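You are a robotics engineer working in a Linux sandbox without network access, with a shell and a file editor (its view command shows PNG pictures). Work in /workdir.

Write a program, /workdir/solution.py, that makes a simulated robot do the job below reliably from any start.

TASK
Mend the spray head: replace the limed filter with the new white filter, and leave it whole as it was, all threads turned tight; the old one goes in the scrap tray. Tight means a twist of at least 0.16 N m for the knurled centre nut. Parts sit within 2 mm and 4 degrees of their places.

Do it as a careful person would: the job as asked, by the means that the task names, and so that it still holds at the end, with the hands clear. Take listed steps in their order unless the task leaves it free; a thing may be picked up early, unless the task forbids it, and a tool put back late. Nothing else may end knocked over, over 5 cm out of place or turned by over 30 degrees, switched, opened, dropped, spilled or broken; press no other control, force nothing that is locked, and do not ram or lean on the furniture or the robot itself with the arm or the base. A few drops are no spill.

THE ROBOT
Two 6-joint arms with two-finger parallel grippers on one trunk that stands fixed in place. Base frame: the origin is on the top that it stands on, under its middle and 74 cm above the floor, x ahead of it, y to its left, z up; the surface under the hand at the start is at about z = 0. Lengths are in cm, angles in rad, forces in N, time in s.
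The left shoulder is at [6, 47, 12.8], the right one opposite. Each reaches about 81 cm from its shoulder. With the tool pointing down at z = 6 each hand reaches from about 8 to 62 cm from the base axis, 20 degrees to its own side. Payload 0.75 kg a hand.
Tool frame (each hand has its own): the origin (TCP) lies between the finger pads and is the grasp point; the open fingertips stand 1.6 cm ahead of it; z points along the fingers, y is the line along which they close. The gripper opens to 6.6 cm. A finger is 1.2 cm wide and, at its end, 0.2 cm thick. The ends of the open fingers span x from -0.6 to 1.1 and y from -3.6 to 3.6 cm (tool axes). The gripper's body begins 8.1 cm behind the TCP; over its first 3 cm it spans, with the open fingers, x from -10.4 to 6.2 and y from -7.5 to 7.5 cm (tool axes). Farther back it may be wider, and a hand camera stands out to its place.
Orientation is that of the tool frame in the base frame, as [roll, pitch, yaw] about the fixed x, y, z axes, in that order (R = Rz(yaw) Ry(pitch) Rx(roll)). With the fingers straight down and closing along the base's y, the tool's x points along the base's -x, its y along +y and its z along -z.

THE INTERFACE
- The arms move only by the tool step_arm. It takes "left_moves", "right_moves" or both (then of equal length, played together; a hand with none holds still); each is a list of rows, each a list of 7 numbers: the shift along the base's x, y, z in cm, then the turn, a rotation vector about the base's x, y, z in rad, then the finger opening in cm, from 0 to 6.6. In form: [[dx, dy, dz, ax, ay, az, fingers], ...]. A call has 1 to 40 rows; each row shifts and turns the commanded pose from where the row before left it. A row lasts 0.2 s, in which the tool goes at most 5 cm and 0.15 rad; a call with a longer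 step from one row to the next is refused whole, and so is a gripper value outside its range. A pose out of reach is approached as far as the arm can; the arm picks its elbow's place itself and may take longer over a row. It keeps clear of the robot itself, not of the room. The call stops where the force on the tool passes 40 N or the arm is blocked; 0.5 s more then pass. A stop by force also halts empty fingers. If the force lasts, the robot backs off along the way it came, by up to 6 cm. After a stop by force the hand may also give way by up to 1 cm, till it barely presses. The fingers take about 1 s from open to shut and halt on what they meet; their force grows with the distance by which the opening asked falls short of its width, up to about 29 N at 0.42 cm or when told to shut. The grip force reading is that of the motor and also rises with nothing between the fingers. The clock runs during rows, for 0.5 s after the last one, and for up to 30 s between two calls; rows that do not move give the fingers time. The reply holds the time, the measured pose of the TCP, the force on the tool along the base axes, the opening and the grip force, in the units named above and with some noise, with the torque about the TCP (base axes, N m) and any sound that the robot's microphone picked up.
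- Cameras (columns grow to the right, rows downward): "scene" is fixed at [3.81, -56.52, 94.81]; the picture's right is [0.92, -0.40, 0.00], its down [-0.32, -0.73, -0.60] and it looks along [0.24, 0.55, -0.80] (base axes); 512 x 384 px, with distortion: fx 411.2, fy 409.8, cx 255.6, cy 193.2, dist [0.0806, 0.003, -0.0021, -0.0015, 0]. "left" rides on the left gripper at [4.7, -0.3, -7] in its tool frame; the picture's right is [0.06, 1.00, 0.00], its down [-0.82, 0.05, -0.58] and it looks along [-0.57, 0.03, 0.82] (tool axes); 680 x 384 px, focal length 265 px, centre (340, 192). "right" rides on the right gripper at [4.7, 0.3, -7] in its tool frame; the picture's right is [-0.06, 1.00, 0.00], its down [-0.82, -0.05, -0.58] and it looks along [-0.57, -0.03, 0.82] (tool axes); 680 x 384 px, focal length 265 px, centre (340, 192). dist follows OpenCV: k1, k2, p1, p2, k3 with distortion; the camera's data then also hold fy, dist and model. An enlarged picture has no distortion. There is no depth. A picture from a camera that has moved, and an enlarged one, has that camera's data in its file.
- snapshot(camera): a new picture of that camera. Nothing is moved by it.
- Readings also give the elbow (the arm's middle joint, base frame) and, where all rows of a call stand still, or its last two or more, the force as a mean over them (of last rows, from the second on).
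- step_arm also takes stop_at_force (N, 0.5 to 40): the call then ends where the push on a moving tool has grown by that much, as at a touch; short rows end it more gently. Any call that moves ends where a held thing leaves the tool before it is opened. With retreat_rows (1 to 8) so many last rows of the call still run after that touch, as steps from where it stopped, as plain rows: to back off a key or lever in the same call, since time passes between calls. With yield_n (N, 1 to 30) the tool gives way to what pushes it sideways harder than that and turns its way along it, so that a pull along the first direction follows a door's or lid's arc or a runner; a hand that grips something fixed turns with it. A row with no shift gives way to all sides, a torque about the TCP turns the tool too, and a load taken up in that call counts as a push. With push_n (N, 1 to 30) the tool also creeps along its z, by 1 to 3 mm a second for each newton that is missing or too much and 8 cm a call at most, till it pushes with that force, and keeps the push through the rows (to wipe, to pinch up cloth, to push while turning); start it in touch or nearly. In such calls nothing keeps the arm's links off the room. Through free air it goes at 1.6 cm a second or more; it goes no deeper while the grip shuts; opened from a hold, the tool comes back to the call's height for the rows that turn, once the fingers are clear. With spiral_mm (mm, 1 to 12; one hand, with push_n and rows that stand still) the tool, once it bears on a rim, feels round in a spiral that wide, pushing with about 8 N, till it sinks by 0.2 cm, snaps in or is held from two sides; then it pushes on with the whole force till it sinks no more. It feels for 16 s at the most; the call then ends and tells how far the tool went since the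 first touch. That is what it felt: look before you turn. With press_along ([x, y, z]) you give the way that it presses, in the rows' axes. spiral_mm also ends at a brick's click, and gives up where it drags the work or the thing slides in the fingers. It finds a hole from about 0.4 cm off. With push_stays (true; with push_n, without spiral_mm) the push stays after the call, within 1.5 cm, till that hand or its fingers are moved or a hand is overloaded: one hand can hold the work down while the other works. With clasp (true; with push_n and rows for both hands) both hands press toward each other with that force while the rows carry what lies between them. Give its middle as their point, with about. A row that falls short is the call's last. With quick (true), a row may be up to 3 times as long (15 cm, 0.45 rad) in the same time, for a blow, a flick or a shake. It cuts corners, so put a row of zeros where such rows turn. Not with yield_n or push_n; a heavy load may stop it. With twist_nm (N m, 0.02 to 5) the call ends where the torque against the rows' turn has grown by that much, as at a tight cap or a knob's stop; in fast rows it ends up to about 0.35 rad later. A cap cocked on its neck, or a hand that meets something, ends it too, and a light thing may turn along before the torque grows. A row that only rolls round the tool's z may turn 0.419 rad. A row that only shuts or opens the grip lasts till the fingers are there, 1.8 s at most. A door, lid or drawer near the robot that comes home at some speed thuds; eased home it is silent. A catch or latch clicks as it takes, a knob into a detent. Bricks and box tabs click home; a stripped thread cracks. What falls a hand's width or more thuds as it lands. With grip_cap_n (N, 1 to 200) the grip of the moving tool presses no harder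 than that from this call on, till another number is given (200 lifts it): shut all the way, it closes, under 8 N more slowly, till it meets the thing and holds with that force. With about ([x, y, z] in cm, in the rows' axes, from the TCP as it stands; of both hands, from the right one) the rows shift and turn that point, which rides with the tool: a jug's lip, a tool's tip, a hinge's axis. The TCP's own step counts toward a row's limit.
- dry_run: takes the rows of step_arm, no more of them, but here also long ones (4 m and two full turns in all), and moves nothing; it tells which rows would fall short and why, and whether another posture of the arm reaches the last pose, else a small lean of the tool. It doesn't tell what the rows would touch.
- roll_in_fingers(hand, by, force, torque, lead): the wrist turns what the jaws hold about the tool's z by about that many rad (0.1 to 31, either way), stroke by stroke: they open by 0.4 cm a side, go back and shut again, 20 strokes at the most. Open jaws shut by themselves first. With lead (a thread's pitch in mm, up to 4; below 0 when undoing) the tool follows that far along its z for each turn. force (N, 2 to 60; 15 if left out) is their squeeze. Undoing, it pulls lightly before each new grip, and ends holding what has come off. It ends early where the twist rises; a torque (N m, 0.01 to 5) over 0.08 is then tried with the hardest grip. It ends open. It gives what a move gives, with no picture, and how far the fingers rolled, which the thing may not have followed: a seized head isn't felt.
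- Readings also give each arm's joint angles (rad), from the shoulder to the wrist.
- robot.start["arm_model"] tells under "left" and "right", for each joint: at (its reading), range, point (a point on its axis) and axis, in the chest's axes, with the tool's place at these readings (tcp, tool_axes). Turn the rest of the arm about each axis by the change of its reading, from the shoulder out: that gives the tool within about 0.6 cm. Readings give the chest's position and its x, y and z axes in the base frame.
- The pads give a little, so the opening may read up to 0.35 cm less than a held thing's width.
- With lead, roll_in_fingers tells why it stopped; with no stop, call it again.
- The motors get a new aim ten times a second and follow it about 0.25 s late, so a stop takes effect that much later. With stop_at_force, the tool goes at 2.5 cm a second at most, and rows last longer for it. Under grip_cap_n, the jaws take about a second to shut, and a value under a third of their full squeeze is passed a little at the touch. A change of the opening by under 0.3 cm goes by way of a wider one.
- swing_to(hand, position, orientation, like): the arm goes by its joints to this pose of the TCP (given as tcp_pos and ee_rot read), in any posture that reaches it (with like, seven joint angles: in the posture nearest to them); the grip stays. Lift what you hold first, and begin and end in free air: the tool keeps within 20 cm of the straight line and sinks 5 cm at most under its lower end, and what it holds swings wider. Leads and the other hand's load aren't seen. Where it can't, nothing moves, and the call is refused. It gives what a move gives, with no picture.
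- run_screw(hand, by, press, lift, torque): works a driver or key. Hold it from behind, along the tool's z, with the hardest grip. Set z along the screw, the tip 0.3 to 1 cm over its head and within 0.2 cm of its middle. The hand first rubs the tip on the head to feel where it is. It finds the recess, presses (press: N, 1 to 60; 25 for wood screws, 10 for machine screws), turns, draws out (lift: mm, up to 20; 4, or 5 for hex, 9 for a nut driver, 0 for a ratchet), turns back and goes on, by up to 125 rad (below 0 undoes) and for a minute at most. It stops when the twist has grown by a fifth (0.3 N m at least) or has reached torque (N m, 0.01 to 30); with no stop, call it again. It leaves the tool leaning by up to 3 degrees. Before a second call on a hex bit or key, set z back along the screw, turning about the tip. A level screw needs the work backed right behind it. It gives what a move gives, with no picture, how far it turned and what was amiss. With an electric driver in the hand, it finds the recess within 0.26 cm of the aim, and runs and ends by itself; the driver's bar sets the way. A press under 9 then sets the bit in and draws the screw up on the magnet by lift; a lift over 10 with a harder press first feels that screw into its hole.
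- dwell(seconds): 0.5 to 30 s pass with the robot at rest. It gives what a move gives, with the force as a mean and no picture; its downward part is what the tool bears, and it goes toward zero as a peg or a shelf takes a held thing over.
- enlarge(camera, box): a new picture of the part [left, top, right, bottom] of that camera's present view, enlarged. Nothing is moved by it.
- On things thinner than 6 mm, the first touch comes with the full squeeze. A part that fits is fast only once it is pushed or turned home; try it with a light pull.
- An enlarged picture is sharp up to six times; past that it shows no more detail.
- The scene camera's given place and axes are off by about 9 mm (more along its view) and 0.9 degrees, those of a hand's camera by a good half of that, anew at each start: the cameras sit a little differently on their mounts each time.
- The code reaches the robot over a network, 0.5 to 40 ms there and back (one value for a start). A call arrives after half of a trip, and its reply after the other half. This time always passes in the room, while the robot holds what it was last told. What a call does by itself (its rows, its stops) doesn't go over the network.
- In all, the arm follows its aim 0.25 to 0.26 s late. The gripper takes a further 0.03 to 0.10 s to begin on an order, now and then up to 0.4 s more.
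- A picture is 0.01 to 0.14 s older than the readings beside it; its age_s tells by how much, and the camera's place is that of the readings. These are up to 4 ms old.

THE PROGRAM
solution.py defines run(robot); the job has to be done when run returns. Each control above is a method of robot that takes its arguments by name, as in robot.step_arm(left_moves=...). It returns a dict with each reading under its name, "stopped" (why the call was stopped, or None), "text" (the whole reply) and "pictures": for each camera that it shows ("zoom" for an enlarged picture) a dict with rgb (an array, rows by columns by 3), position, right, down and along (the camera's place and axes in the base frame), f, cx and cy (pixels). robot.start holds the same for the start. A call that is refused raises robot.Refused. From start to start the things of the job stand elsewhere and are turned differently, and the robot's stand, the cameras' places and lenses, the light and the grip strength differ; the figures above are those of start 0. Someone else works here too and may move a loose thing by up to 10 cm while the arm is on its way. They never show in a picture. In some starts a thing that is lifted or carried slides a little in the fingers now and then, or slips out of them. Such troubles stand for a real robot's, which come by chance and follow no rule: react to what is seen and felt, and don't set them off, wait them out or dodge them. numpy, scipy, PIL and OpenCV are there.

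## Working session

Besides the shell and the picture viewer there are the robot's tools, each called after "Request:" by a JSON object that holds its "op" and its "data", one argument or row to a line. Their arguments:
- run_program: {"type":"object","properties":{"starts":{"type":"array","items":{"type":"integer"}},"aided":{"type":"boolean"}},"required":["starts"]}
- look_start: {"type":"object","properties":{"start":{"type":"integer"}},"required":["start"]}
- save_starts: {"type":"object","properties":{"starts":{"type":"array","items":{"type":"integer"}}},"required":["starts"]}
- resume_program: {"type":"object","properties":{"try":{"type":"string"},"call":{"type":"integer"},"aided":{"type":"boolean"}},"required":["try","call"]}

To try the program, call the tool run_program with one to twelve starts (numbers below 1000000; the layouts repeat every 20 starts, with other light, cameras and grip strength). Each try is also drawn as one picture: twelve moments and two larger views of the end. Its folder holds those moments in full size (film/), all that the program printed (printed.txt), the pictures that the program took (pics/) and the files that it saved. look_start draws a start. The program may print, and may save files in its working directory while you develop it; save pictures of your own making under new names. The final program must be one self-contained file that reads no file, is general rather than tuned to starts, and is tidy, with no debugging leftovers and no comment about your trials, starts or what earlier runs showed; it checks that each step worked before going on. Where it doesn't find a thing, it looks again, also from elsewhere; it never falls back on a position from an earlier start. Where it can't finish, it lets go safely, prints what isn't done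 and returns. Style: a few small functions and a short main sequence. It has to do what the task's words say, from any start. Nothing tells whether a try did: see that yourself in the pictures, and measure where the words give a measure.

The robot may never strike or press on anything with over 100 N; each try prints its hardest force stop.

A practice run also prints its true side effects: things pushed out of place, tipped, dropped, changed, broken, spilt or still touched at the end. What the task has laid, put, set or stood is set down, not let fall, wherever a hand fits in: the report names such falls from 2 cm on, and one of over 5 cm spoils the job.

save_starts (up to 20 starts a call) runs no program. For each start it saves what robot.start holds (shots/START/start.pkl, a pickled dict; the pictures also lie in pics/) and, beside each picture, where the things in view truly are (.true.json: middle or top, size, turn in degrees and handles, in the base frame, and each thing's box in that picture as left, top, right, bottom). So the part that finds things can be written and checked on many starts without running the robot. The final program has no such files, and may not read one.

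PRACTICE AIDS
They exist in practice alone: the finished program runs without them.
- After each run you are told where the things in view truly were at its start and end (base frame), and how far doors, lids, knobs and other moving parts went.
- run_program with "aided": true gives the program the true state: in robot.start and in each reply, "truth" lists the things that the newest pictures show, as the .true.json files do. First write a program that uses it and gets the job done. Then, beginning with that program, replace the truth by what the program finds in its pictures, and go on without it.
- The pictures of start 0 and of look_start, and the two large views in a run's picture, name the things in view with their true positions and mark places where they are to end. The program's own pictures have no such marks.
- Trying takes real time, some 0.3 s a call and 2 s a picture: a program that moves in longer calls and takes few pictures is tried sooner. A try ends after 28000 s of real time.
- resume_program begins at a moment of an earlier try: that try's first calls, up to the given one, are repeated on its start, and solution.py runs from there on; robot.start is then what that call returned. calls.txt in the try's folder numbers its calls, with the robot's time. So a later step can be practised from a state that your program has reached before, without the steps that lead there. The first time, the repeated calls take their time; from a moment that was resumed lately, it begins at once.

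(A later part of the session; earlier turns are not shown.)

View /workdir/pics/m.png

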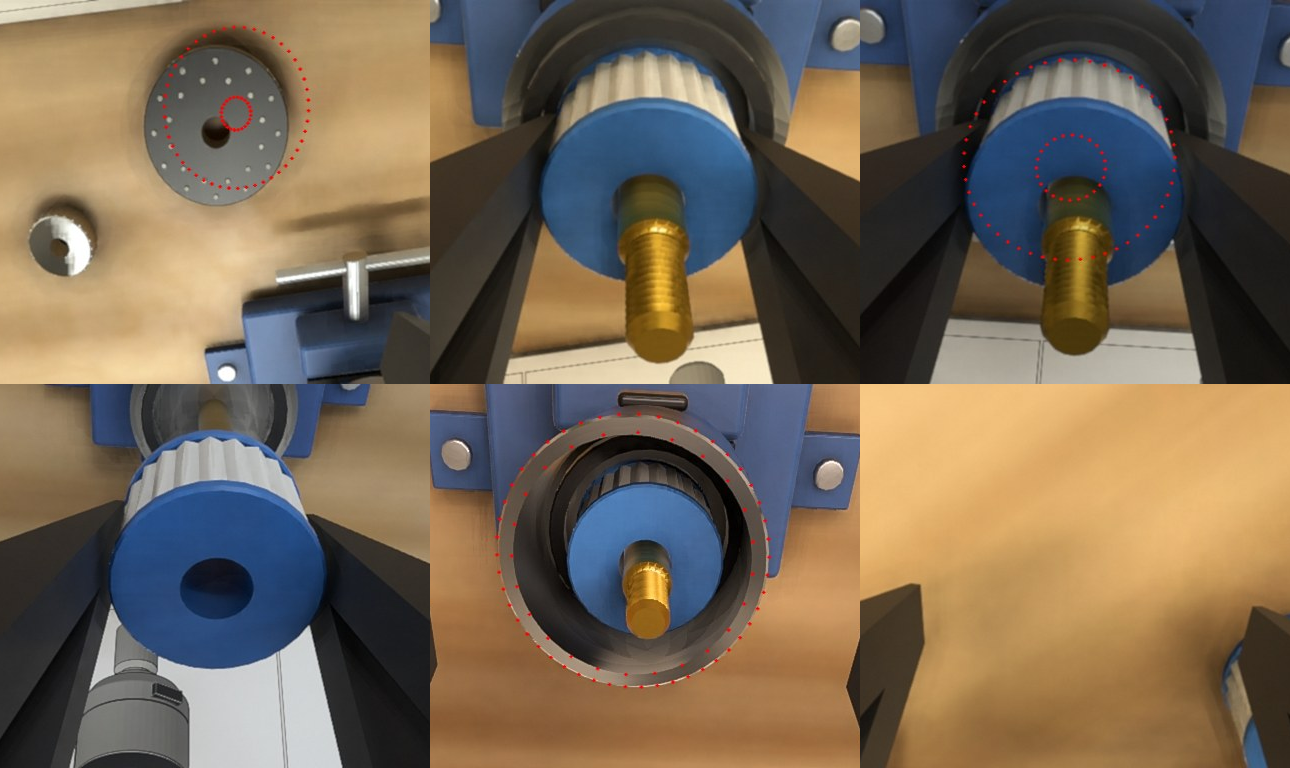

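```bash
cd /workdir && wc -l src/*.py && cat src/a_base.py src/b_vision.py
```

```text
   73 src/a_base.py
  195 src/b_vision.py
  240 src/c_arm.py
  161 src/d_bench.py
  374 src/e_job.py
 1043 total
"""Mend the spray head: take it apart, swap the filter, and screw it together again.

Lengths are in cm, angles in rad. Poses are in the base frame, with the table top at z = 0.
"""
from functools import cached_property
from itertools import chain

import cv2
import numpy as np
from scipy.optimize import least_squares
from scipy.spatial.transform import Rotation

UP = np.array([0.0, 0.0, 1.0])

# Lower and upper limits of brightness, blueness and greenness, against those of the table.
WOOD = ((-0.5, -0.2, -0.22), (0.35, 0.17, 0.17))
WHITE = ((0.0, 0.25, 0.1), (2, 0.85, 0.8))
GREY = ((-3, 0.2, 0.12), (2, 0.95, 0.75))
DARK_GREY = ((-3, 0.2, 0.12), (-0.35, 0.95, 0.75))
TAN = ((-0.8, 0.03, 0.08), (0.5, 0.33, 0.5))
RED = ((-2, -2, -3), (0.3, 0.0, -0.6))
BLUE = ((-1.2, 0.85, 0.6), (1, 3, 3))
LIGHT_BLUE = ((-0.45, 0.9, 0.85), (1, 3, 3))

LEAFLET_HALF, LEAFLET_SLOPE = 21.0, 1.96
CELL = 0.5
FINGER_X, FINGER_TIP, WIDE_OPEN = 0.27, 1.6, 6.6
CARRY, SURVEY = 18.5, 25.0
STUD_TOP, TRAY_FLOOR = 13.0, 0.4
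THREAD, RISE_PER_RAD = 37.0, 0.02


class Stuck(Exception):
    """A step that did not work."""


def turn(vector):
    return Rotation.from_rotvec(vector).as_matrix()


def turn_between(start, end):
    return Rotation.from_matrix(end @ start.T).as_rotvec()


def down(yaw):
    """Tool axes with the fingers straight down."""
    return turn(UP * yaw) @ np.diag([-1.0, 1.0, -1.0])


def yaw_of(axes):
    return np.arctan2(-axes[1, 0], -axes[0, 0])


def at(place, z):
    return np.asarray(place, float) * [1, 1, 0] + UP * z


def apart(a, b):
    """Distance in the table's plane."""
    return np.linalg.norm(np.asarray(a)[..., :2] - np.asarray(b)[..., :2], axis=-1)


def lattice(centre, reach, steps):
    lines = [c + s * np.arange(-int(r / s), int(r / s) + 1) for c, r, s in zip(centre, reach, steps)]
    return np.stack(np.meshgrid(*lines, indexing='ij'), -1)


def grid(centre, reach, steps):
    """Points round centre; reach is the half extent along each axis."""
    return lattice(centre, reach, steps).reshape(-1, 3)


BENCH = lattice((22, 0, 0), (30, 50, 0), (CELL, CELL, 1))[:, :, 0]

# ---------------------------------------------------------------- pictures

class View:
    """A picture and the pose of its camera."""

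    def __init__(self, picture, position, axes):
        self.rgb, self.position, self.axes = picture['rgb'], position, axes
        self.f, self.middle = picture['f'], np.array([picture['cx'], picture['cy']]) - 0.5
        self.barrel = picture['dist'][0] if 'dist' in picture else 0.0

    @cached_property
    def tone(self):
        """Brightness, blueness and greenness, against those of the table."""
        red, green, blue = cv2.split(np.log(cv2.GaussianBlur(self.rgb.astype(np.float32), (0, 0), 0.9) + 12))
        tone = cv2.merge([(red + green + blue) / 3, blue - red, 2 * (green - red)])
        some = tone[::4, ::4].reshape(-1, 3)
        wood = some[(some[:, 0] > 4.4) & (some[:, 1] < -0.36) & (some[:, 2] > -0.9)]
        return tone - (np.median(wood, 0) if len(wood) else np.float32([4.9, -0.6, -0.45]))

    def enlarged(self, robot, camera, centre, radius):
        """A new picture from this pose that shows a ball round centre as large as it fits."""
        size = np.array(self.rgb.shape[1::-1])
        half = size / 2 * np.clip(2 * radius * self.scale(centre) / size[1], 1 / 6, 1)
        middle = np.clip(self.pixels(centre), half, size - half)
        box = [round(edge) for edge in (*(middle - half), *(middle + half))]
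        return View(robot.enlarge(camera=camera, box=box)['pictures']['zoom'], self.position, self.axes)

    def pixels(self, points):
        local = (points - self.position) @ self.axes
        flat = local[..., :2] / np.maximum(local[..., 2:], 0.1)
        if self.barrel:
            flat = flat * (1 + self.barrel * np.minimum((flat ** 2).sum(-1, keepdims=True), 1))
        return flat * self.f + self.middle

    def scale(self, points):
        """Pixels per cm at these points."""
        return self.f / np.maximum((points - self.position) @ self.axes[:, 2], 0.1)

    def sample(self, pixels):
        """Colours at pixels of shape (rows, columns, 2); NaN off the picture."""
        return np.concatenate([
            cv2.remap(self.tone, chunk.astype(np.float32), None, cv2.INTER_LINEAR, borderValue=(np.nan,) * 3)
            for chunk in np.array_split(pixels, 1 + len(pixels) // 30000)])

    def colours(self, points):
        return self.sample(self.pixels(points))


def axes_of(picture):
    return np.stack([picture['right'], picture['down'], picture['along']], 1)


def coloured(colours, limits):
    return ((colours > limits[0]) & (colours < limits[1])).all(-1)


def circle(radius, z=0.0, count=48):
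    """An outline: rows of a point and the direction of the edge there."""
    angle = np.linspace(0, 2 * np.pi, count, endpoint=False)
    spoke = np.c_[np.cos(angle), np.sin(angle), 0 * angle]
    return np.hstack([radius * spoke + UP * z, np.cross(UP, spoke)])


def line(start, way, count=12):
    share = np.linspace(0.15, 0.85, count)[:, None]
    return np.hstack([start + share * way, np.tile(way / np.linalg.norm(way), (count, 1))])


def placed(outline, centre, axes=np.eye(3)):
    return np.hstack([outline[:, :3] @ axes.T + centre, outline[:, 3:] @ axes.T])


def across(view, outline):
    """For each point of an outline, the direction across it in the picture."""
    along = view.pixels(outline[:, :3] + 0.01 * outline[:, 3:]) - view.pixels(outline[:, :3])
    return along[:, ::-1] * [1, -1] / np.linalg.norm(along, axis=1, keepdims=True)


def contrast(a, b):
    """Hue counts most: chrome sides mirror the table, and only top faces differ from it in hue."""
    return np.nan_to_num(np.linalg.norm((a - b) * [0.5, 1, 1], axis=-1))


def best_places(view, outline, centres, width, count):
    """Of many places for an outline, some distinct ones that put most of it on edges."""
    scores = []
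    for chunk in np.array_split(centres, 1 + len(centres) // 2000):
        pixels = view.pixels(chunk[:, None] + outline[:, :3])
        aside = across(view, placed(outline, chunk[0])) * max(1.5, width * view.scale(chunk[0]))
        scores.append(np.tanh(contrast(view.sample(pixels + aside), view.sample(pixels - aside)) / 0.25).mean(1))
    centres = centres[np.argsort(-np.concatenate(scores))]
    for _ in range(count):
        if len(centres):
            yield centres[0]
            centres = centres[np.linalg.norm(centres - centres[0], axis=1) > 3 * width]


class Edges:
    """The picture's strongest edge beside each point of an outline."""

    def __init__(self, view, outline, reach):
        pixels = view.pixels(outline[:, :3])
        self.across, self.scale = across(view, outline), view.scale(outline[:, :3])
        offsets = np.linspace(-1, 1, 29) * np.maximum(reach * self.scale, 2.5)[:, None]
        track = pixels[:, None] + offsets[..., None] * self.across[:, None]
        step = contrast(view.sample(track + self.across[:, None]), view.sample(track - self.across[:, None]))
        best = (step * np.exp(-np.linspace(-1, 1, 29) ** 2)).argmax(1, keepdims=True)
        height = np.take_along_axis(step, best, 1)
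        peak = np.maximum(step - height / 2, 0) * (np.abs(offsets - np.take_along_axis(offsets, best, 1)) < 2.5)
        self.found = pixels + self.across * ((peak * offsets).sum(1) / (peak.sum(1) + 1e-9))[:, None]
        self.weight = np.clip(height[:, 0] / 0.05 - 0.5, 0, 1)

    def misses(self, pixels):
        """How far, in cm, these pixels lie off the edges."""
        return ((pixels - self.found) * self.across).sum(1) / self.scale


def fit_outline(view, outline, centre, slack):
    """Shift and turn an outline onto the picture's edges; slack is how free each of the six ways is.

    Returns its centre, its axes and the share of it that lies on edges.
    """
    def pose(change):
        return placed(outline, centre + change[:3], turn(change[3:]))

    def misses(change):
        off = edges.misses(view.pixels(pose(change)[:, :3])) / np.maximum(0.02, 0.5 / edges.scale)
        return np.r_[edges.weight * off / (1 + off ** 2) ** 0.4, change / slack]

    change = np.zeros(6)
    for reach in (0.2, 0.14, 0.1, 0.08):
        edges = Edges(view, pose(change), reach)
        change = least_squares(misses, change, x_scale=slack, max_nfev=20).x
    near = np.abs(edges.misses(view.pixels(pose(change)[:, :3]))) < np.maximum(0.04, 0.8 / edges.scale)
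    return centre + change[:3], turn(change[3:]), np.mean(near * edges.weight)


def find_face(view, part, guess, reach, lean=0.02, allowed=None):
    """The middle and the axes of a part's top face within reach (x, y, z) of guess, or None."""
    step = max(0.1, 1 / view.scale(guess), reach[0] / 150)
    centres = grid(guess, reach, (step, step, 0.025 * np.linalg.norm(guess - view.position)))
    centres = centres[coloured(view.colours(centres[:, None] + part.face), part.colour).mean(1) > 0.6]
    if allowed:
        centres = centres[allowed(view, part, centres)]
    if len(centres):
        fits = [fit_outline(view, part.outline, centre, (1, 1, reach[2] / 2 + 0.01, lean, lean, 1e-4))
                for centre in best_places(view, part.outline[::2], centres, 0.8 * step, 4)]
        centre, axes, share = max(fits, key=lambda fit: fit[2])
        if share > 0.55:
            return centre, axes
    return None


def find_patch(view, colour, z, area):
    """The middle of the largest patch of a colour on the bench, if its area lies within the given range."""
    cells = at(BENCH, z)
    mask = coloured(view.colours(cells), colour).astype(np.uint8)
    count, labels = cv2.connectedComponents(cv2.dilate(mask, np.ones((7, 7), np.uint8)))
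    patch = max((cells[(labels == label) & (mask > 0)] for label in range(count)), key=len)
    return patch.mean(0) if area[0] < len(patch) * CELL ** 2 < area[1] else None


def find_leaflet(view):
    """The middle of the leaflet's foot and its axes, x being the way it leans back; None if it isn't seen."""
    def whiteness(points):
        colours = view.colours(feet[:, None] + points @ axes.T)
        return np.mean(1.0 * coloured(colours, WHITE) - coloured(colours, WOOD), 1)

    along = np.linspace(-1, 1, 15) * (LEAFLET_HALF - 1)
    paper = np.array([(0.5, y, 0.5 * LEAFLET_SLOPE) for y in along])
    front = np.array([(-0.8, y, 0) for y in along])
    ends = np.array([(0.2, y * (LEAFLET_HALF + 1.5), 0) for y in (-1, 1)])
    feet = grid((40, 10, 0), (20, 33, 0), (0.5, 1.5, 1))
    found = []
    for yaw in np.arange(-0.6, 0.61, 0.04):
        axes = turn(UP * yaw)
        score = np.minimum(whiteness(paper), -whiteness(front)) - 0.8 * np.maximum(whiteness(ends), -0.2)
        found.append((score.max(), feet[score.argmax()], axes))
    score, foot, axes = max(found, key=lambda entry: entry[0])
    return (foot, axes) if score > 0.4 else None


def find_fingers(view, opening):
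    """How far the fingertips seem shifted in a view that is given in the tool's frame, or None."""
    lines = []
    for side in (-1, 1):
        corner = np.array([FINGER_X + 0.52, side * opening / 2, FINGER_TIP])
        width = np.array([-1.04, 0, 0])
        lines += [line(corner, width), line(corner + width, np.array([-0.35, 0, -2])),
                  line(corner - [0, side * 0.08, 0], np.array([0.44, side * 0.77, -2]))]
    outline = np.vstack(lines)
    guess, = best_places(view, outline[::3], grid((0, 0, 0), (1.5, 1.3, 1.9), (0.11, 0.11, 0.11)), 0.09, 1)
    shift, _, share = fit_outline(view, outline, guess, (1, 1, 1, 0.003, 0.003, 0.003))
    return shift if share > 0.75 else None
```

```bash
cd /workdir && cat src/c_arm.py src/d_bench.py
```

```text
# ---------------------------------------------------------------- arms

class Chain:
    """The kinematics of an arm's six joints."""

    JOINTS = [0, 1, 3, 4, 5, 6]

    def __init__(self, start, hand):
        model, chest = start['arm_model'][hand], np.array(start['chest position'])
        self.zero, points, axes = (np.array(model[key])[self.JOINTS] for key in ('at', 'point', 'axis'))
        self.points, self.axes = points + chest, axes / np.linalg.norm(axes, axis=1, keepdims=True)
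        self.tcp = model['tcp'] + chest
        self.tool = Rotation.from_matrix(np.transpose(model['tool_axes'])).as_matrix()
        self.roll_sense = np.sign(self.axes[5] @ self.tool[:, 2])

    def pose(self, angles):
        """The TCP, the tool's axes and the Jacobian."""
        rotation, shift, points, axes = np.eye(3), np.zeros(3), [], []
        for point, axis, step in zip(self.points, self.axes, turn(self.axes * (angles - self.zero)[:, None])):
            points.append(rotation @ point + shift)
            axes.append(rotation @ axis)
            rotation, shift = rotation @ step, shift + rotation @ (point - step @ point)
        tcp = rotation @ self.tcp + shift
        return tcp, rotation @ self.tool, np.hstack([np.cross(axes, tcp - points), axes]).T

    def solve(self, place, axes, angles):
        """The joint angles for a pose, in the posture of the given ones."""
        for _ in range(80):
            tcp, tool, jacobian = self.pose(angles)
            change = np.linalg.solve(jacobian, np.r_[place - tcp, turn_between(tool, axes)])
            angles = angles + change / max(1, np.abs(change[:5]).max() / 0.2)
            if np.abs(change).max() < 1e-6:
                return np.r_[angles[:5], (angles[5] + np.pi) % (2 * np.pi) - np.pi]
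        raise Stuck('a place is out of reach')


class Arm:
    """An arm with its camera. tcp and axes are its readings, corrected by the calibration."""

    # How far friction holds each joint back; the shoulder's share grows with the reach.
    FRICTION, FRICTION_PER_CM = np.array([3, 0, 7.5, 1, 3.5, 2.5]) * 1e-3, np.array([0, 0.42, 0, 0, 0, 0]) * 1e-3
    ROLL_LIMIT = 2.85

    def __init__(self, robot, hand):
        self.robot, self.hand, self.chain = robot, hand, Chain(robot.start, hand)
        self.shoulder = self.chain.points[1]
        self.offsets, self.rise, self.calibrated = np.zeros(6), 0.0, False
        self.sag = np.array([0, -1, -7, 0, 0, 0]) * 1e-3
        self.opening, self.held = WIDE_OPEN, None
        self.read(robot.start)
        self.picture = robot.start['pictures'][hand]
        self.lens = (self.picture['position'] - self.tcp) @ self.axes
        self.lens_axes = self.axes.T @ axes_of(self.picture)
        self.reset_aim()

    def read(self, reply):
        place, turned, angles, self.gap, force, torque = (reply[f'{self.hand}_{name}'] for name in (
            'tcp_pos', 'ee_rot', 'joint angles', 'finger_gap', 'contact_force', 'wrist_torque'))
        self.measured = np.array(place), Rotation.from_euler('xyz', turned).as_matrix()
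        self.angles = self.chain.solve(*self.measured, np.array(angles)[Chain.JOINTS])
        self.lift, self.twist = force[2], torque[2]
        self.tcp, self.axes = self.true_pose(self.angles)

    def reset_aim(self):
        """Rows are relative to the commanded pose: set that to a known one. Only in free air."""
        self.aim = self.measured
        turned = Rotation.from_matrix(self.aim[1]).as_euler('xyz')
        self.read(self.robot.swing_to(hand=self.hand, position=self.aim[0].tolist(), orientation=turned.tolist()))

    def true_pose(self, angles):
        tcp, axes, _ = self.chain.pose(angles + self.offsets)
        return tcp + UP * self.rise, axes

    def look(self, centre, radius):
        view = View(self.picture, self.tcp + self.axes @ self.lens, self.axes @ self.lens_axes)
        return view.enlarged(self.robot, self.hand, centre, radius)

    def look_in_hand(self, centre, radius):
        """A view that is given in the tool's frame."""
        return View(self.picture, self.lens, self.lens_axes).enlarged(self.robot, self.hand, centre, radius)

    def find_lens(self):
        """Tell from the open fingers where the camera sits on its mount."""
        shift = find_fingers(self.look_in_hand(UP * FINGER_TIP, 4.5), self.gap)
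        if shift is not None:
            self.lens = self.lens - shift
        return shift is not None

    def calibrate(self, sightings):
        """Fit the joints' offsets and the camera's tilt to sightings of marks on one thing, and return its place.

        A sighting is the joint angles, the mark in the tool's frame, and the mark from the thing's place on the table.
        """
        def misses(values):
            self.offsets, self.rise = values[:6], values[6]
            found = []
            for angles, seen, mark in sightings:
                tcp, axes = self.true_pose(angles)
                ray = seen - self.lens
                off = seen + np.cross(values[7:10], seen - tip) - (mark + [*values[10:], 0] - tcp) @ axes
                found.append((off - 0.8 * ray * (off @ ray) / (ray @ ray)) * 12 / np.linalg.norm(ray))
            return np.concatenate(found)

        def costs(values):
            return np.r_[misses(values) / 0.03, values / spread, (self.true_pose(self.angles)[0] - self.measured[0]) / 0.4]

        tip = UP * FINGER_TIP
        spread = np.array([0.04, 0.03, 0.03, 0.06, 0.06, 0.06, 0.4, 0.007, 0.007, 0.007, 100, 100])
        values = least_squares(costs, np.zeros(12), x_scale=spread).x
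        if np.abs(misses(values)).max() > 0.15:
            self.offsets, self.rise = np.zeros(6), 0.0
            raise Stuck('the pictures of the calibration disagree')
        swing = turn(values[7:10])
        self.lens, self.lens_axes = tip + swing @ (self.lens - tip), swing @ self.lens_axes
        self.tcp, self.axes = self.true_pose(self.angles)
        self.calibrated = True
        return np.array([*values[10:], 0])

    def send(self, rows, **options):
        """Play rows of shift and turn. Returns whether they were stopped short."""
        for first in range(0, len(rows), 40):
            chunk = np.array(rows[first:first + 40], float)
            reply = self.robot.step_arm(**{f'{self.hand}_moves': [[*row, self.opening] for row in chunk.tolist()]}, **options)
            self.read(reply)
            for row in chunk:
                self.aim = self.aim[0] + row[:3], turn(row[3:]) @ self.aim[1]
            if reply['stopped']:
                self.aim = self.measured
            if self.held and (self.gap < 2 * self.held.radius - 0.7 or 'left the tool' in str(reply['stopped'])):
                part, self.held = self.held, None
                part.foot = at(self.tcp, 0)
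                raise Stuck(f'the {part.name} is not in the fingers')
            if reply['stopped']:
                return True
        return False

    def nearest(self, place):
        """The place, or the nearest one at its height that the hand reaches pointing down."""
        reach = np.sqrt(59.2 ** 2 - (place[2] + 20 - self.shoulder[2]) ** 2)
        return at(self.shoulder + (place - self.shoulder) * min(1, reach / apart(place, self.shoulder)), place[2])

    def turns_to(self, place, yaw):
        """Whether the wrist's roll reaches this yaw at that place."""
        heading = np.arctan2(*(place - self.shoulder)[1::-1])
        return abs((yaw - heading + np.pi) % (2 * np.pi) - np.pi) < self.ROLL_LIMIT - 0.2

    def move(self, place, axes, speed=4.0):
        """Go straight toward a pose. Each joint is aimed past its goal by its sag and its friction."""
        before, aimed = self.angles, self.chain.solve(*self.aim, self.angles)
        goal = self.chain.solve(self.nearest(place) - UP * self.rise, axes, before + self.offsets) - self.offsets
        need = goal - before
        way = np.sign(need) * (np.abs(need) > 0.0015)
        weight = self.FRICTION_PER_CM * apart(place, self.shoulder)
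        sag, friction = self.sag - weight, self.FRICTION + weight
        lead = way * sag + 0.8 * friction
        lead = np.where(np.abs(need) < 0.05, np.maximum(lead, way * (aimed - before)), lead)
        command = np.where(way, goal + way * lead, aimed)
        shift = self.chain.pose(command)[0] - self.aim[0]
        swing = np.linalg.norm(self.turns(aimed, command, 4), axis=1).sum()
        count = int(max(np.linalg.norm(shift) / speed, swing / 0.135)) + 1
        if self.send([np.r_[shift / count, step] for step in self.turns(aimed, command, count)]):
            raise Stuck(f'the {self.hand} arm was stopped on its way')
        went = self.angles - before
        free = (way * went > 0.004) & (np.abs(goal - self.angles) < 0.03) & (abs(self.lift) < 6)
        self.sag += 0.4 * free * (command - self.angles - way * friction - sag)

    def turns(self, start, end, count):
        axes = [self.chain.pose(angles)[1] for angles in np.linspace(start, end, count + 1)]
        return [turn_between(a, b) for a, b in zip(axes, axes[1:])]

    def settle(self, place, axes, within=0.08, speed=2.5):
        """Move until the hand is over the place, and about at its height."""
        goal = self.nearest(place)
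        for _ in range(6):
            off = max(apart(self.tcp, goal), abs(self.tcp[2] - goal[2]) / 2, 7 * np.linalg.norm(turn_between(self.axes, axes)))
            if off < within:
                return
            self.move(place, axes, speed)

    def lower(self, place, axes):
        """Creep down to a place. Returns whether something held the hand up before it got there."""
        free = self.lift
        for _ in range(int((self.tcp[2] - place[2]) / 0.4) + 4):
            if self.tcp[2] < place[2] + 0.08:
                return False
            self.move(at(place, max(place[2], self.tcp[2] - 0.55)), axes, 0.4)
            if self.lift > max(free, 1.5) + 4.5:
                break
        return self.tcp[2] > place[2] + 0.08

    def feel_in(self):
        """Feel round with a light push until the held part sinks into its place."""
        self.send([np.zeros(6)] * 2, push_n=8, spiral_mm=3)

    def comes_off(self):
        """Pull lightly. Returns whether the held part follows."""
        height = self.tcp[2]
        self.move(self.tcp + UP * 0.7, self.axes, 0.3)
        return self.tcp[2] > height + 0.4

    def rise_to(self, z):
        """Go straight up; slowly at first, where a part may still be on the stud."""
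        place, axes = self.tcp, self.axes
        for height, speed in ((place[2] + 2, 0.7), (z, 2.5)):
            if self.tcp[2] < z - 1:
                self.move(at(place, min(z, height)), axes, speed)

    def travel(self, place, yaw):
        """Go to a place by way of the carrying height, in a bow round the post."""
        if apart(self.tcp, place) > 1.5 or abs(yaw - yaw_of(self.axes)) > 0.2:
            self.rise_to(CARRY)
            for point, heading in ((self.tcp, yaw_of(self.axes)), (place, yaw)):
                if np.hypot(*point[:2]) < 16:
                    self.move(at(point * 17 / np.hypot(*point[:2]), max(CARRY, point[2])), down(heading))
        self.move(at(place, max(CARRY, place[2])), down(yaw))

    def park(self):
        self.travel(at(self.shoulder + [22, 0, 0], SURVEY + 2), 0)

    def spin(self, angle, rate=0.41, **options):
        """Roll the wrist, as far as its range allows; above 0 is clockwise from above. Returns how far, and if stopped."""
        before = self.angles[5] * self.chain.roll_sense
        angle = np.clip(angle, -self.ROLL_LIMIT - before, self.ROLL_LIMIT - before)
        count = int(abs(angle) / rate) + 1
        stopped = self.send([np.r_[0, 0, 0, self.aim[1][:, 2] * angle / count]] * count, **options)
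        return self.angles[5] * self.chain.roll_sense - before, stopped

    def open(self, opening=WIDE_OPEN):
        self.held, self.opening = None, min(opening, WIDE_OPEN)
        self.send([np.zeros(6)])

    def grip(self, part):
        self.opening = 0.0
        self.send([np.zeros(6)])
        if not -0.45 < self.gap - 2 * part.radius < 0.25:
            self.open(2 * part.radius + 1)
            raise Stuck(f'the fingers did not close on the {part.name}')
        self.held = part


# ---------------------------------------------------------------- the bench

class Part:
    """A ring-shaped part. seat is the height of its foot in the head, grip that of the TCP over its foot."""

    def __init__(self, name, colour, radius, bore, height, seat=0.0, grip=0.0):
        self.name, self.colour, self.radius, self.bore = name, colour, radius, bore
        self.height, self.seat, self.grip = height, seat, grip
        self.outline = np.vstack([circle(radius)] + [circle(bore, count=24)] * (bore > 0))
        self.face = circle((radius + bore) / 2, count=12)[:, :3]
        self.foot, self.bias = None, np.zeros(3)

    @property
    def top(self):
        return self.foot + UP * self.height


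def gripper_points(opening):
    """Points on the underside of the gripper, in the tool's frame."""
    fingers = [(np.clip(x, -2.5, 2.5), side * (opening / 2 + y), FINGER_TIP - h)
               for h in (0, 0.6, 1.2, 1.8, 2.4, 3, 4, 5, 6, 7.5) for side in (-1, 1)
               for x in (-0.3 - 0.22 * h, FINGER_X, 0.85 + 0.25 * h) for y in (0, 0.25 + 0.39 * h)]
    rail = grid((0, 0, -8.1), (2.3, 7.5, 0), (2.3, 1.5, 1))
    housing = grid((-6.4, 0, -9.0), (4, 2.5, 0), (2, 1.25, 1))
    camera = grid((4.7, 0, -7.0), (1.5, 1.3, 0), (1.5, 1.3, 1))
    return np.vstack([fingers, rail, housing, camera])


class Bench:
    """Where things are, and where the hands and the parts have room."""

    # The vice's base, tabs, jaws, spindle and handle: x and y range from the head's axis, and height.
    VICE = [(-3.5, 3.5, -5, 5, 1.5), (-1.1, 1.1, -7.3, 7.3, 0.8), (-3, 3, -2.6, 2.6, 4.6),
            (3, 5.9, -0.5, 0.5, 3.9), (5.2, 5.75, -3.1, 3.1, 3.6)]
    SCREWS = np.array([(0, -6.19, 0.8), (0, 6.19, 0.8)])

    def __init__(self, robot):
        self.robot = robot
        self.arms = [Arm(robot, 'left'), Arm(robot, 'right')]
        self.nut = Part('nut', GREY, 1.31, 0.425, 1.4, 11.8, 1.95)
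        self.rose = Part('rose', DARK_GREY, 2.68, 0.55, 1.4, 10.4, 2.3)
        self.shell = Part('shell', GREY, 2.65, 2.36, 3.0, 7.8, 2.7)
        self.old = Part('limed filter', TAN, 1.63, 0.535, 2.5, 7.8, 2.35)
        self.new = Part('new filter', LIGHT_BLUE, 1.63, 0.535, 2.5, 7.8, 2.35)
        self.parts = [self.nut, self.rose, self.shell, self.old, self.new]
        self.crown = Part('spray head', GREY, 1.31, 0.425, 1.4, 11.8)
        self.crown.outline = np.vstack([self.nut.outline, circle(self.rose.radius, -1.4)])
        self.head = self.tray = self.leaflet = self.overview = None
        picture = robot.start['pictures']['scene']
        self.scene = View(picture, np.array(picture['position']), axes_of(picture))

    @property
    def main(self):
        """The arm that works on the head."""
        return self.arms[0]

    def look(self, centre, radius):
        return self.scene.enlarged(self.robot, 'scene', centre, radius)

    def clear_for(self, arm):
        """Park the other arm."""
        for other in self.arms:
            if other is not arm and abs(other.tcp[1] - other.shoulder[1]) > 5:
                other.park()

    def arm_for(self, place):
        return self.main if apart(self.main.shoulder, place) < 56 else min(self.arms, key=lambda arm: apart(arm.shoulder, place))

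    def hover(self, place, z=CARRY):
        """Bring a hand over a place, and return its arm."""
        arm = self.arm_for(place)
        self.clear_for(arm)
        arm.opening = WIDE_OPEN
        arm.travel(at(place, z), 0)
        return arm

    def views(self, around):
        """One view after the other: from the scene camera, then from the hands over all the bench."""
        for centre, radius in ((at(around, 0), 16), (np.array([22.0, 0, 0]), 40)):
            self.clear_for(None)
            yield self.look(centre, radius)
        stations = [np.array([x, y, 0]) for y in (-38, -22, -6, 6, 22, 38) for x in (12, 22, 32)]
        for station in sorted(stations, key=lambda place: apart(place, around)):
            yield self.hover(station, SURVEY).look(station, 100)

    def unexplained(self, view, part, points):
        """Which points are seen neither against another round thing nor against the leaflet with its drawings."""
        rounds = [other.top for other in self.parts if other is not part and other.foot is not None]
        free = np.all([apart(view.pixels(points), view.pixels(middle)) > 1.3 * view.scale(middle)
                       for middle in (*rounds, self.head + UP * 8, *(self.head + self.SCREWS))], 0)
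        for share in np.linspace(0, 0.7, 15):
            free &= self.before_leaflet(points + share * (view.position - points)) > 0
        return free

    def before_leaflet(self, points):
        if self.leaflet is None:
            return np.full(points.shape[:-1], np.inf)
        x, y, z = np.moveaxis((points - self.leaflet[0]) @ self.leaflet[1], -1, 0)
        return np.max([z / LEAFLET_SLOPE - x - 0.7, np.abs(y) - LEAFLET_HALF - 2, z - 27.5], 0)

    def on_head(self, part):
        return apart(part.foot, self.head) < 1 and part.foot[2] > 5

    def room(self, points, but=None):
        """For each point, the room between it and all things but one."""
        def over(aside, top):
            return np.maximum(aside, z - top)

        x, y, z = np.moveaxis(points - self.head, -1, 0)
        gaps = [over(np.max([x0 - x, x - x1, y0 - y, y - y1], 0), top) for x0, x1, y0, y1, top in self.VICE]
        rounds = [(self.head, 2.8, 8.3), (self.head, 0.5, STUD_TOP), ((0, 0), 5.2, 11), ((0, 0), 3.2, 100)]
        rounds += [(part.foot, part.radius, part.top[2]) for part in self.parts if part is not but and part.foot is not None]
        gaps += [over(apart(points, centre) - radius, top) for centre, radius, top in rounds]
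        if self.tray is not None:
            gaps.append(over(np.abs(apart(points, self.tray) - 6.3) - 1.5, 3.3))
        return np.min([*gaps, self.before_leaflet(points)], 0)

    def best_yaw(self, arm, part, place, opening):
        """The yaw that leaves the gripper most room with the part's axis and the TCP's height at place, and that room."""
        yaws = np.array([yaw for yaw in np.arange(-31, 32) * 0.1 if arm.turns_to(place, yaw)])
        points = gripper_points(opening) - [FINGER_X, 0, 0]
        room = self.room(place + np.array([points @ down(yaw).T for yaw in yaws]), part).min(1)
        best = np.argmax(np.minimum(room, 2.5) - 0.08 * np.abs(yaws))
        return yaws[best], room[best]

    def plan_grip(self, arm, part):
        """The yaw, the opening and the TCP's height over the part's foot for taking it."""
        plans = []
        for spare, grip in ((1.6, part.grip), (0.8, part.grip), (0.8, part.height + 0.9)):
            opening = min(2 * part.radius + spare, WIDE_OPEN)
            yaw, room = self.best_yaw(arm, part, part.foot + UP * grip, opening)
            if self.on_head(part) or room > 0.6:
                return 0.0 if self.on_head(part) else yaw, opening, grip
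            plans.append((room, yaw, opening, grip))
        return max(plans)[1:]

    def way_out(self, part):
        """The sideways shift that frees a part from what overhangs it."""
        shifts = np.vstack([np.zeros(3), circle(1.5, count=12)[:, :3]])
        room = self.room(part.foot + shifts[:, None] + circle(part.radius, 0.5)[:, :3], part).min(1)
        return shifts[0] if room[0] > 0.5 or self.on_head(part) else shifts[room.argmax()]

    def free_spot(self, part, arms):
        """A place near the head where these arms can set the part down and take it up again."""
        spots = BENCH[::3, ::3].reshape(-1, 3)
        spots = spots[np.all([(apart(spots, arm.shoulder) < 53) & (apart(spots, arm.shoulder) > 25) for arm in arms], 0)]
        spots = spots[(spots[:, 0] > 8) & (apart(spots, self.tray) > 8)]
        ring = circle(part.radius, 0.5, 12)[:, :3]
        points = gripper_points(min(2 * part.radius + 1.6, WIDE_OPEN)) - [0, 0, part.grip]
        room = np.max([self.room(spots[:, None] + points @ down(yaw).T, part).min(1) - 0.2 * abs(yaw)
                       for yaw in np.arange(-3, 4) * 0.8], 0)
        room = np.minimum(room, self.room(spots[:, None] + ring, part).min(1) - 1)
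        score = np.minimum(room, 3.5) - 0.06 * apart(spots, self.head)
        score += 0.5 * coloured(self.overview.colours(spots[:, None] + 1.5 * ring * [1, 1, 0]), WOOD).mean(1)
        if len(arms) == 1:
            score -= 1.5 * np.all([apart(spots, arm.shoulder) < 59 for arm in self.arms], 0)
        if room[score.argmax()] < 0.3:
            raise Stuck(f'there is no room to set the {part.name} down')
        return spots[score.argmax()]
```

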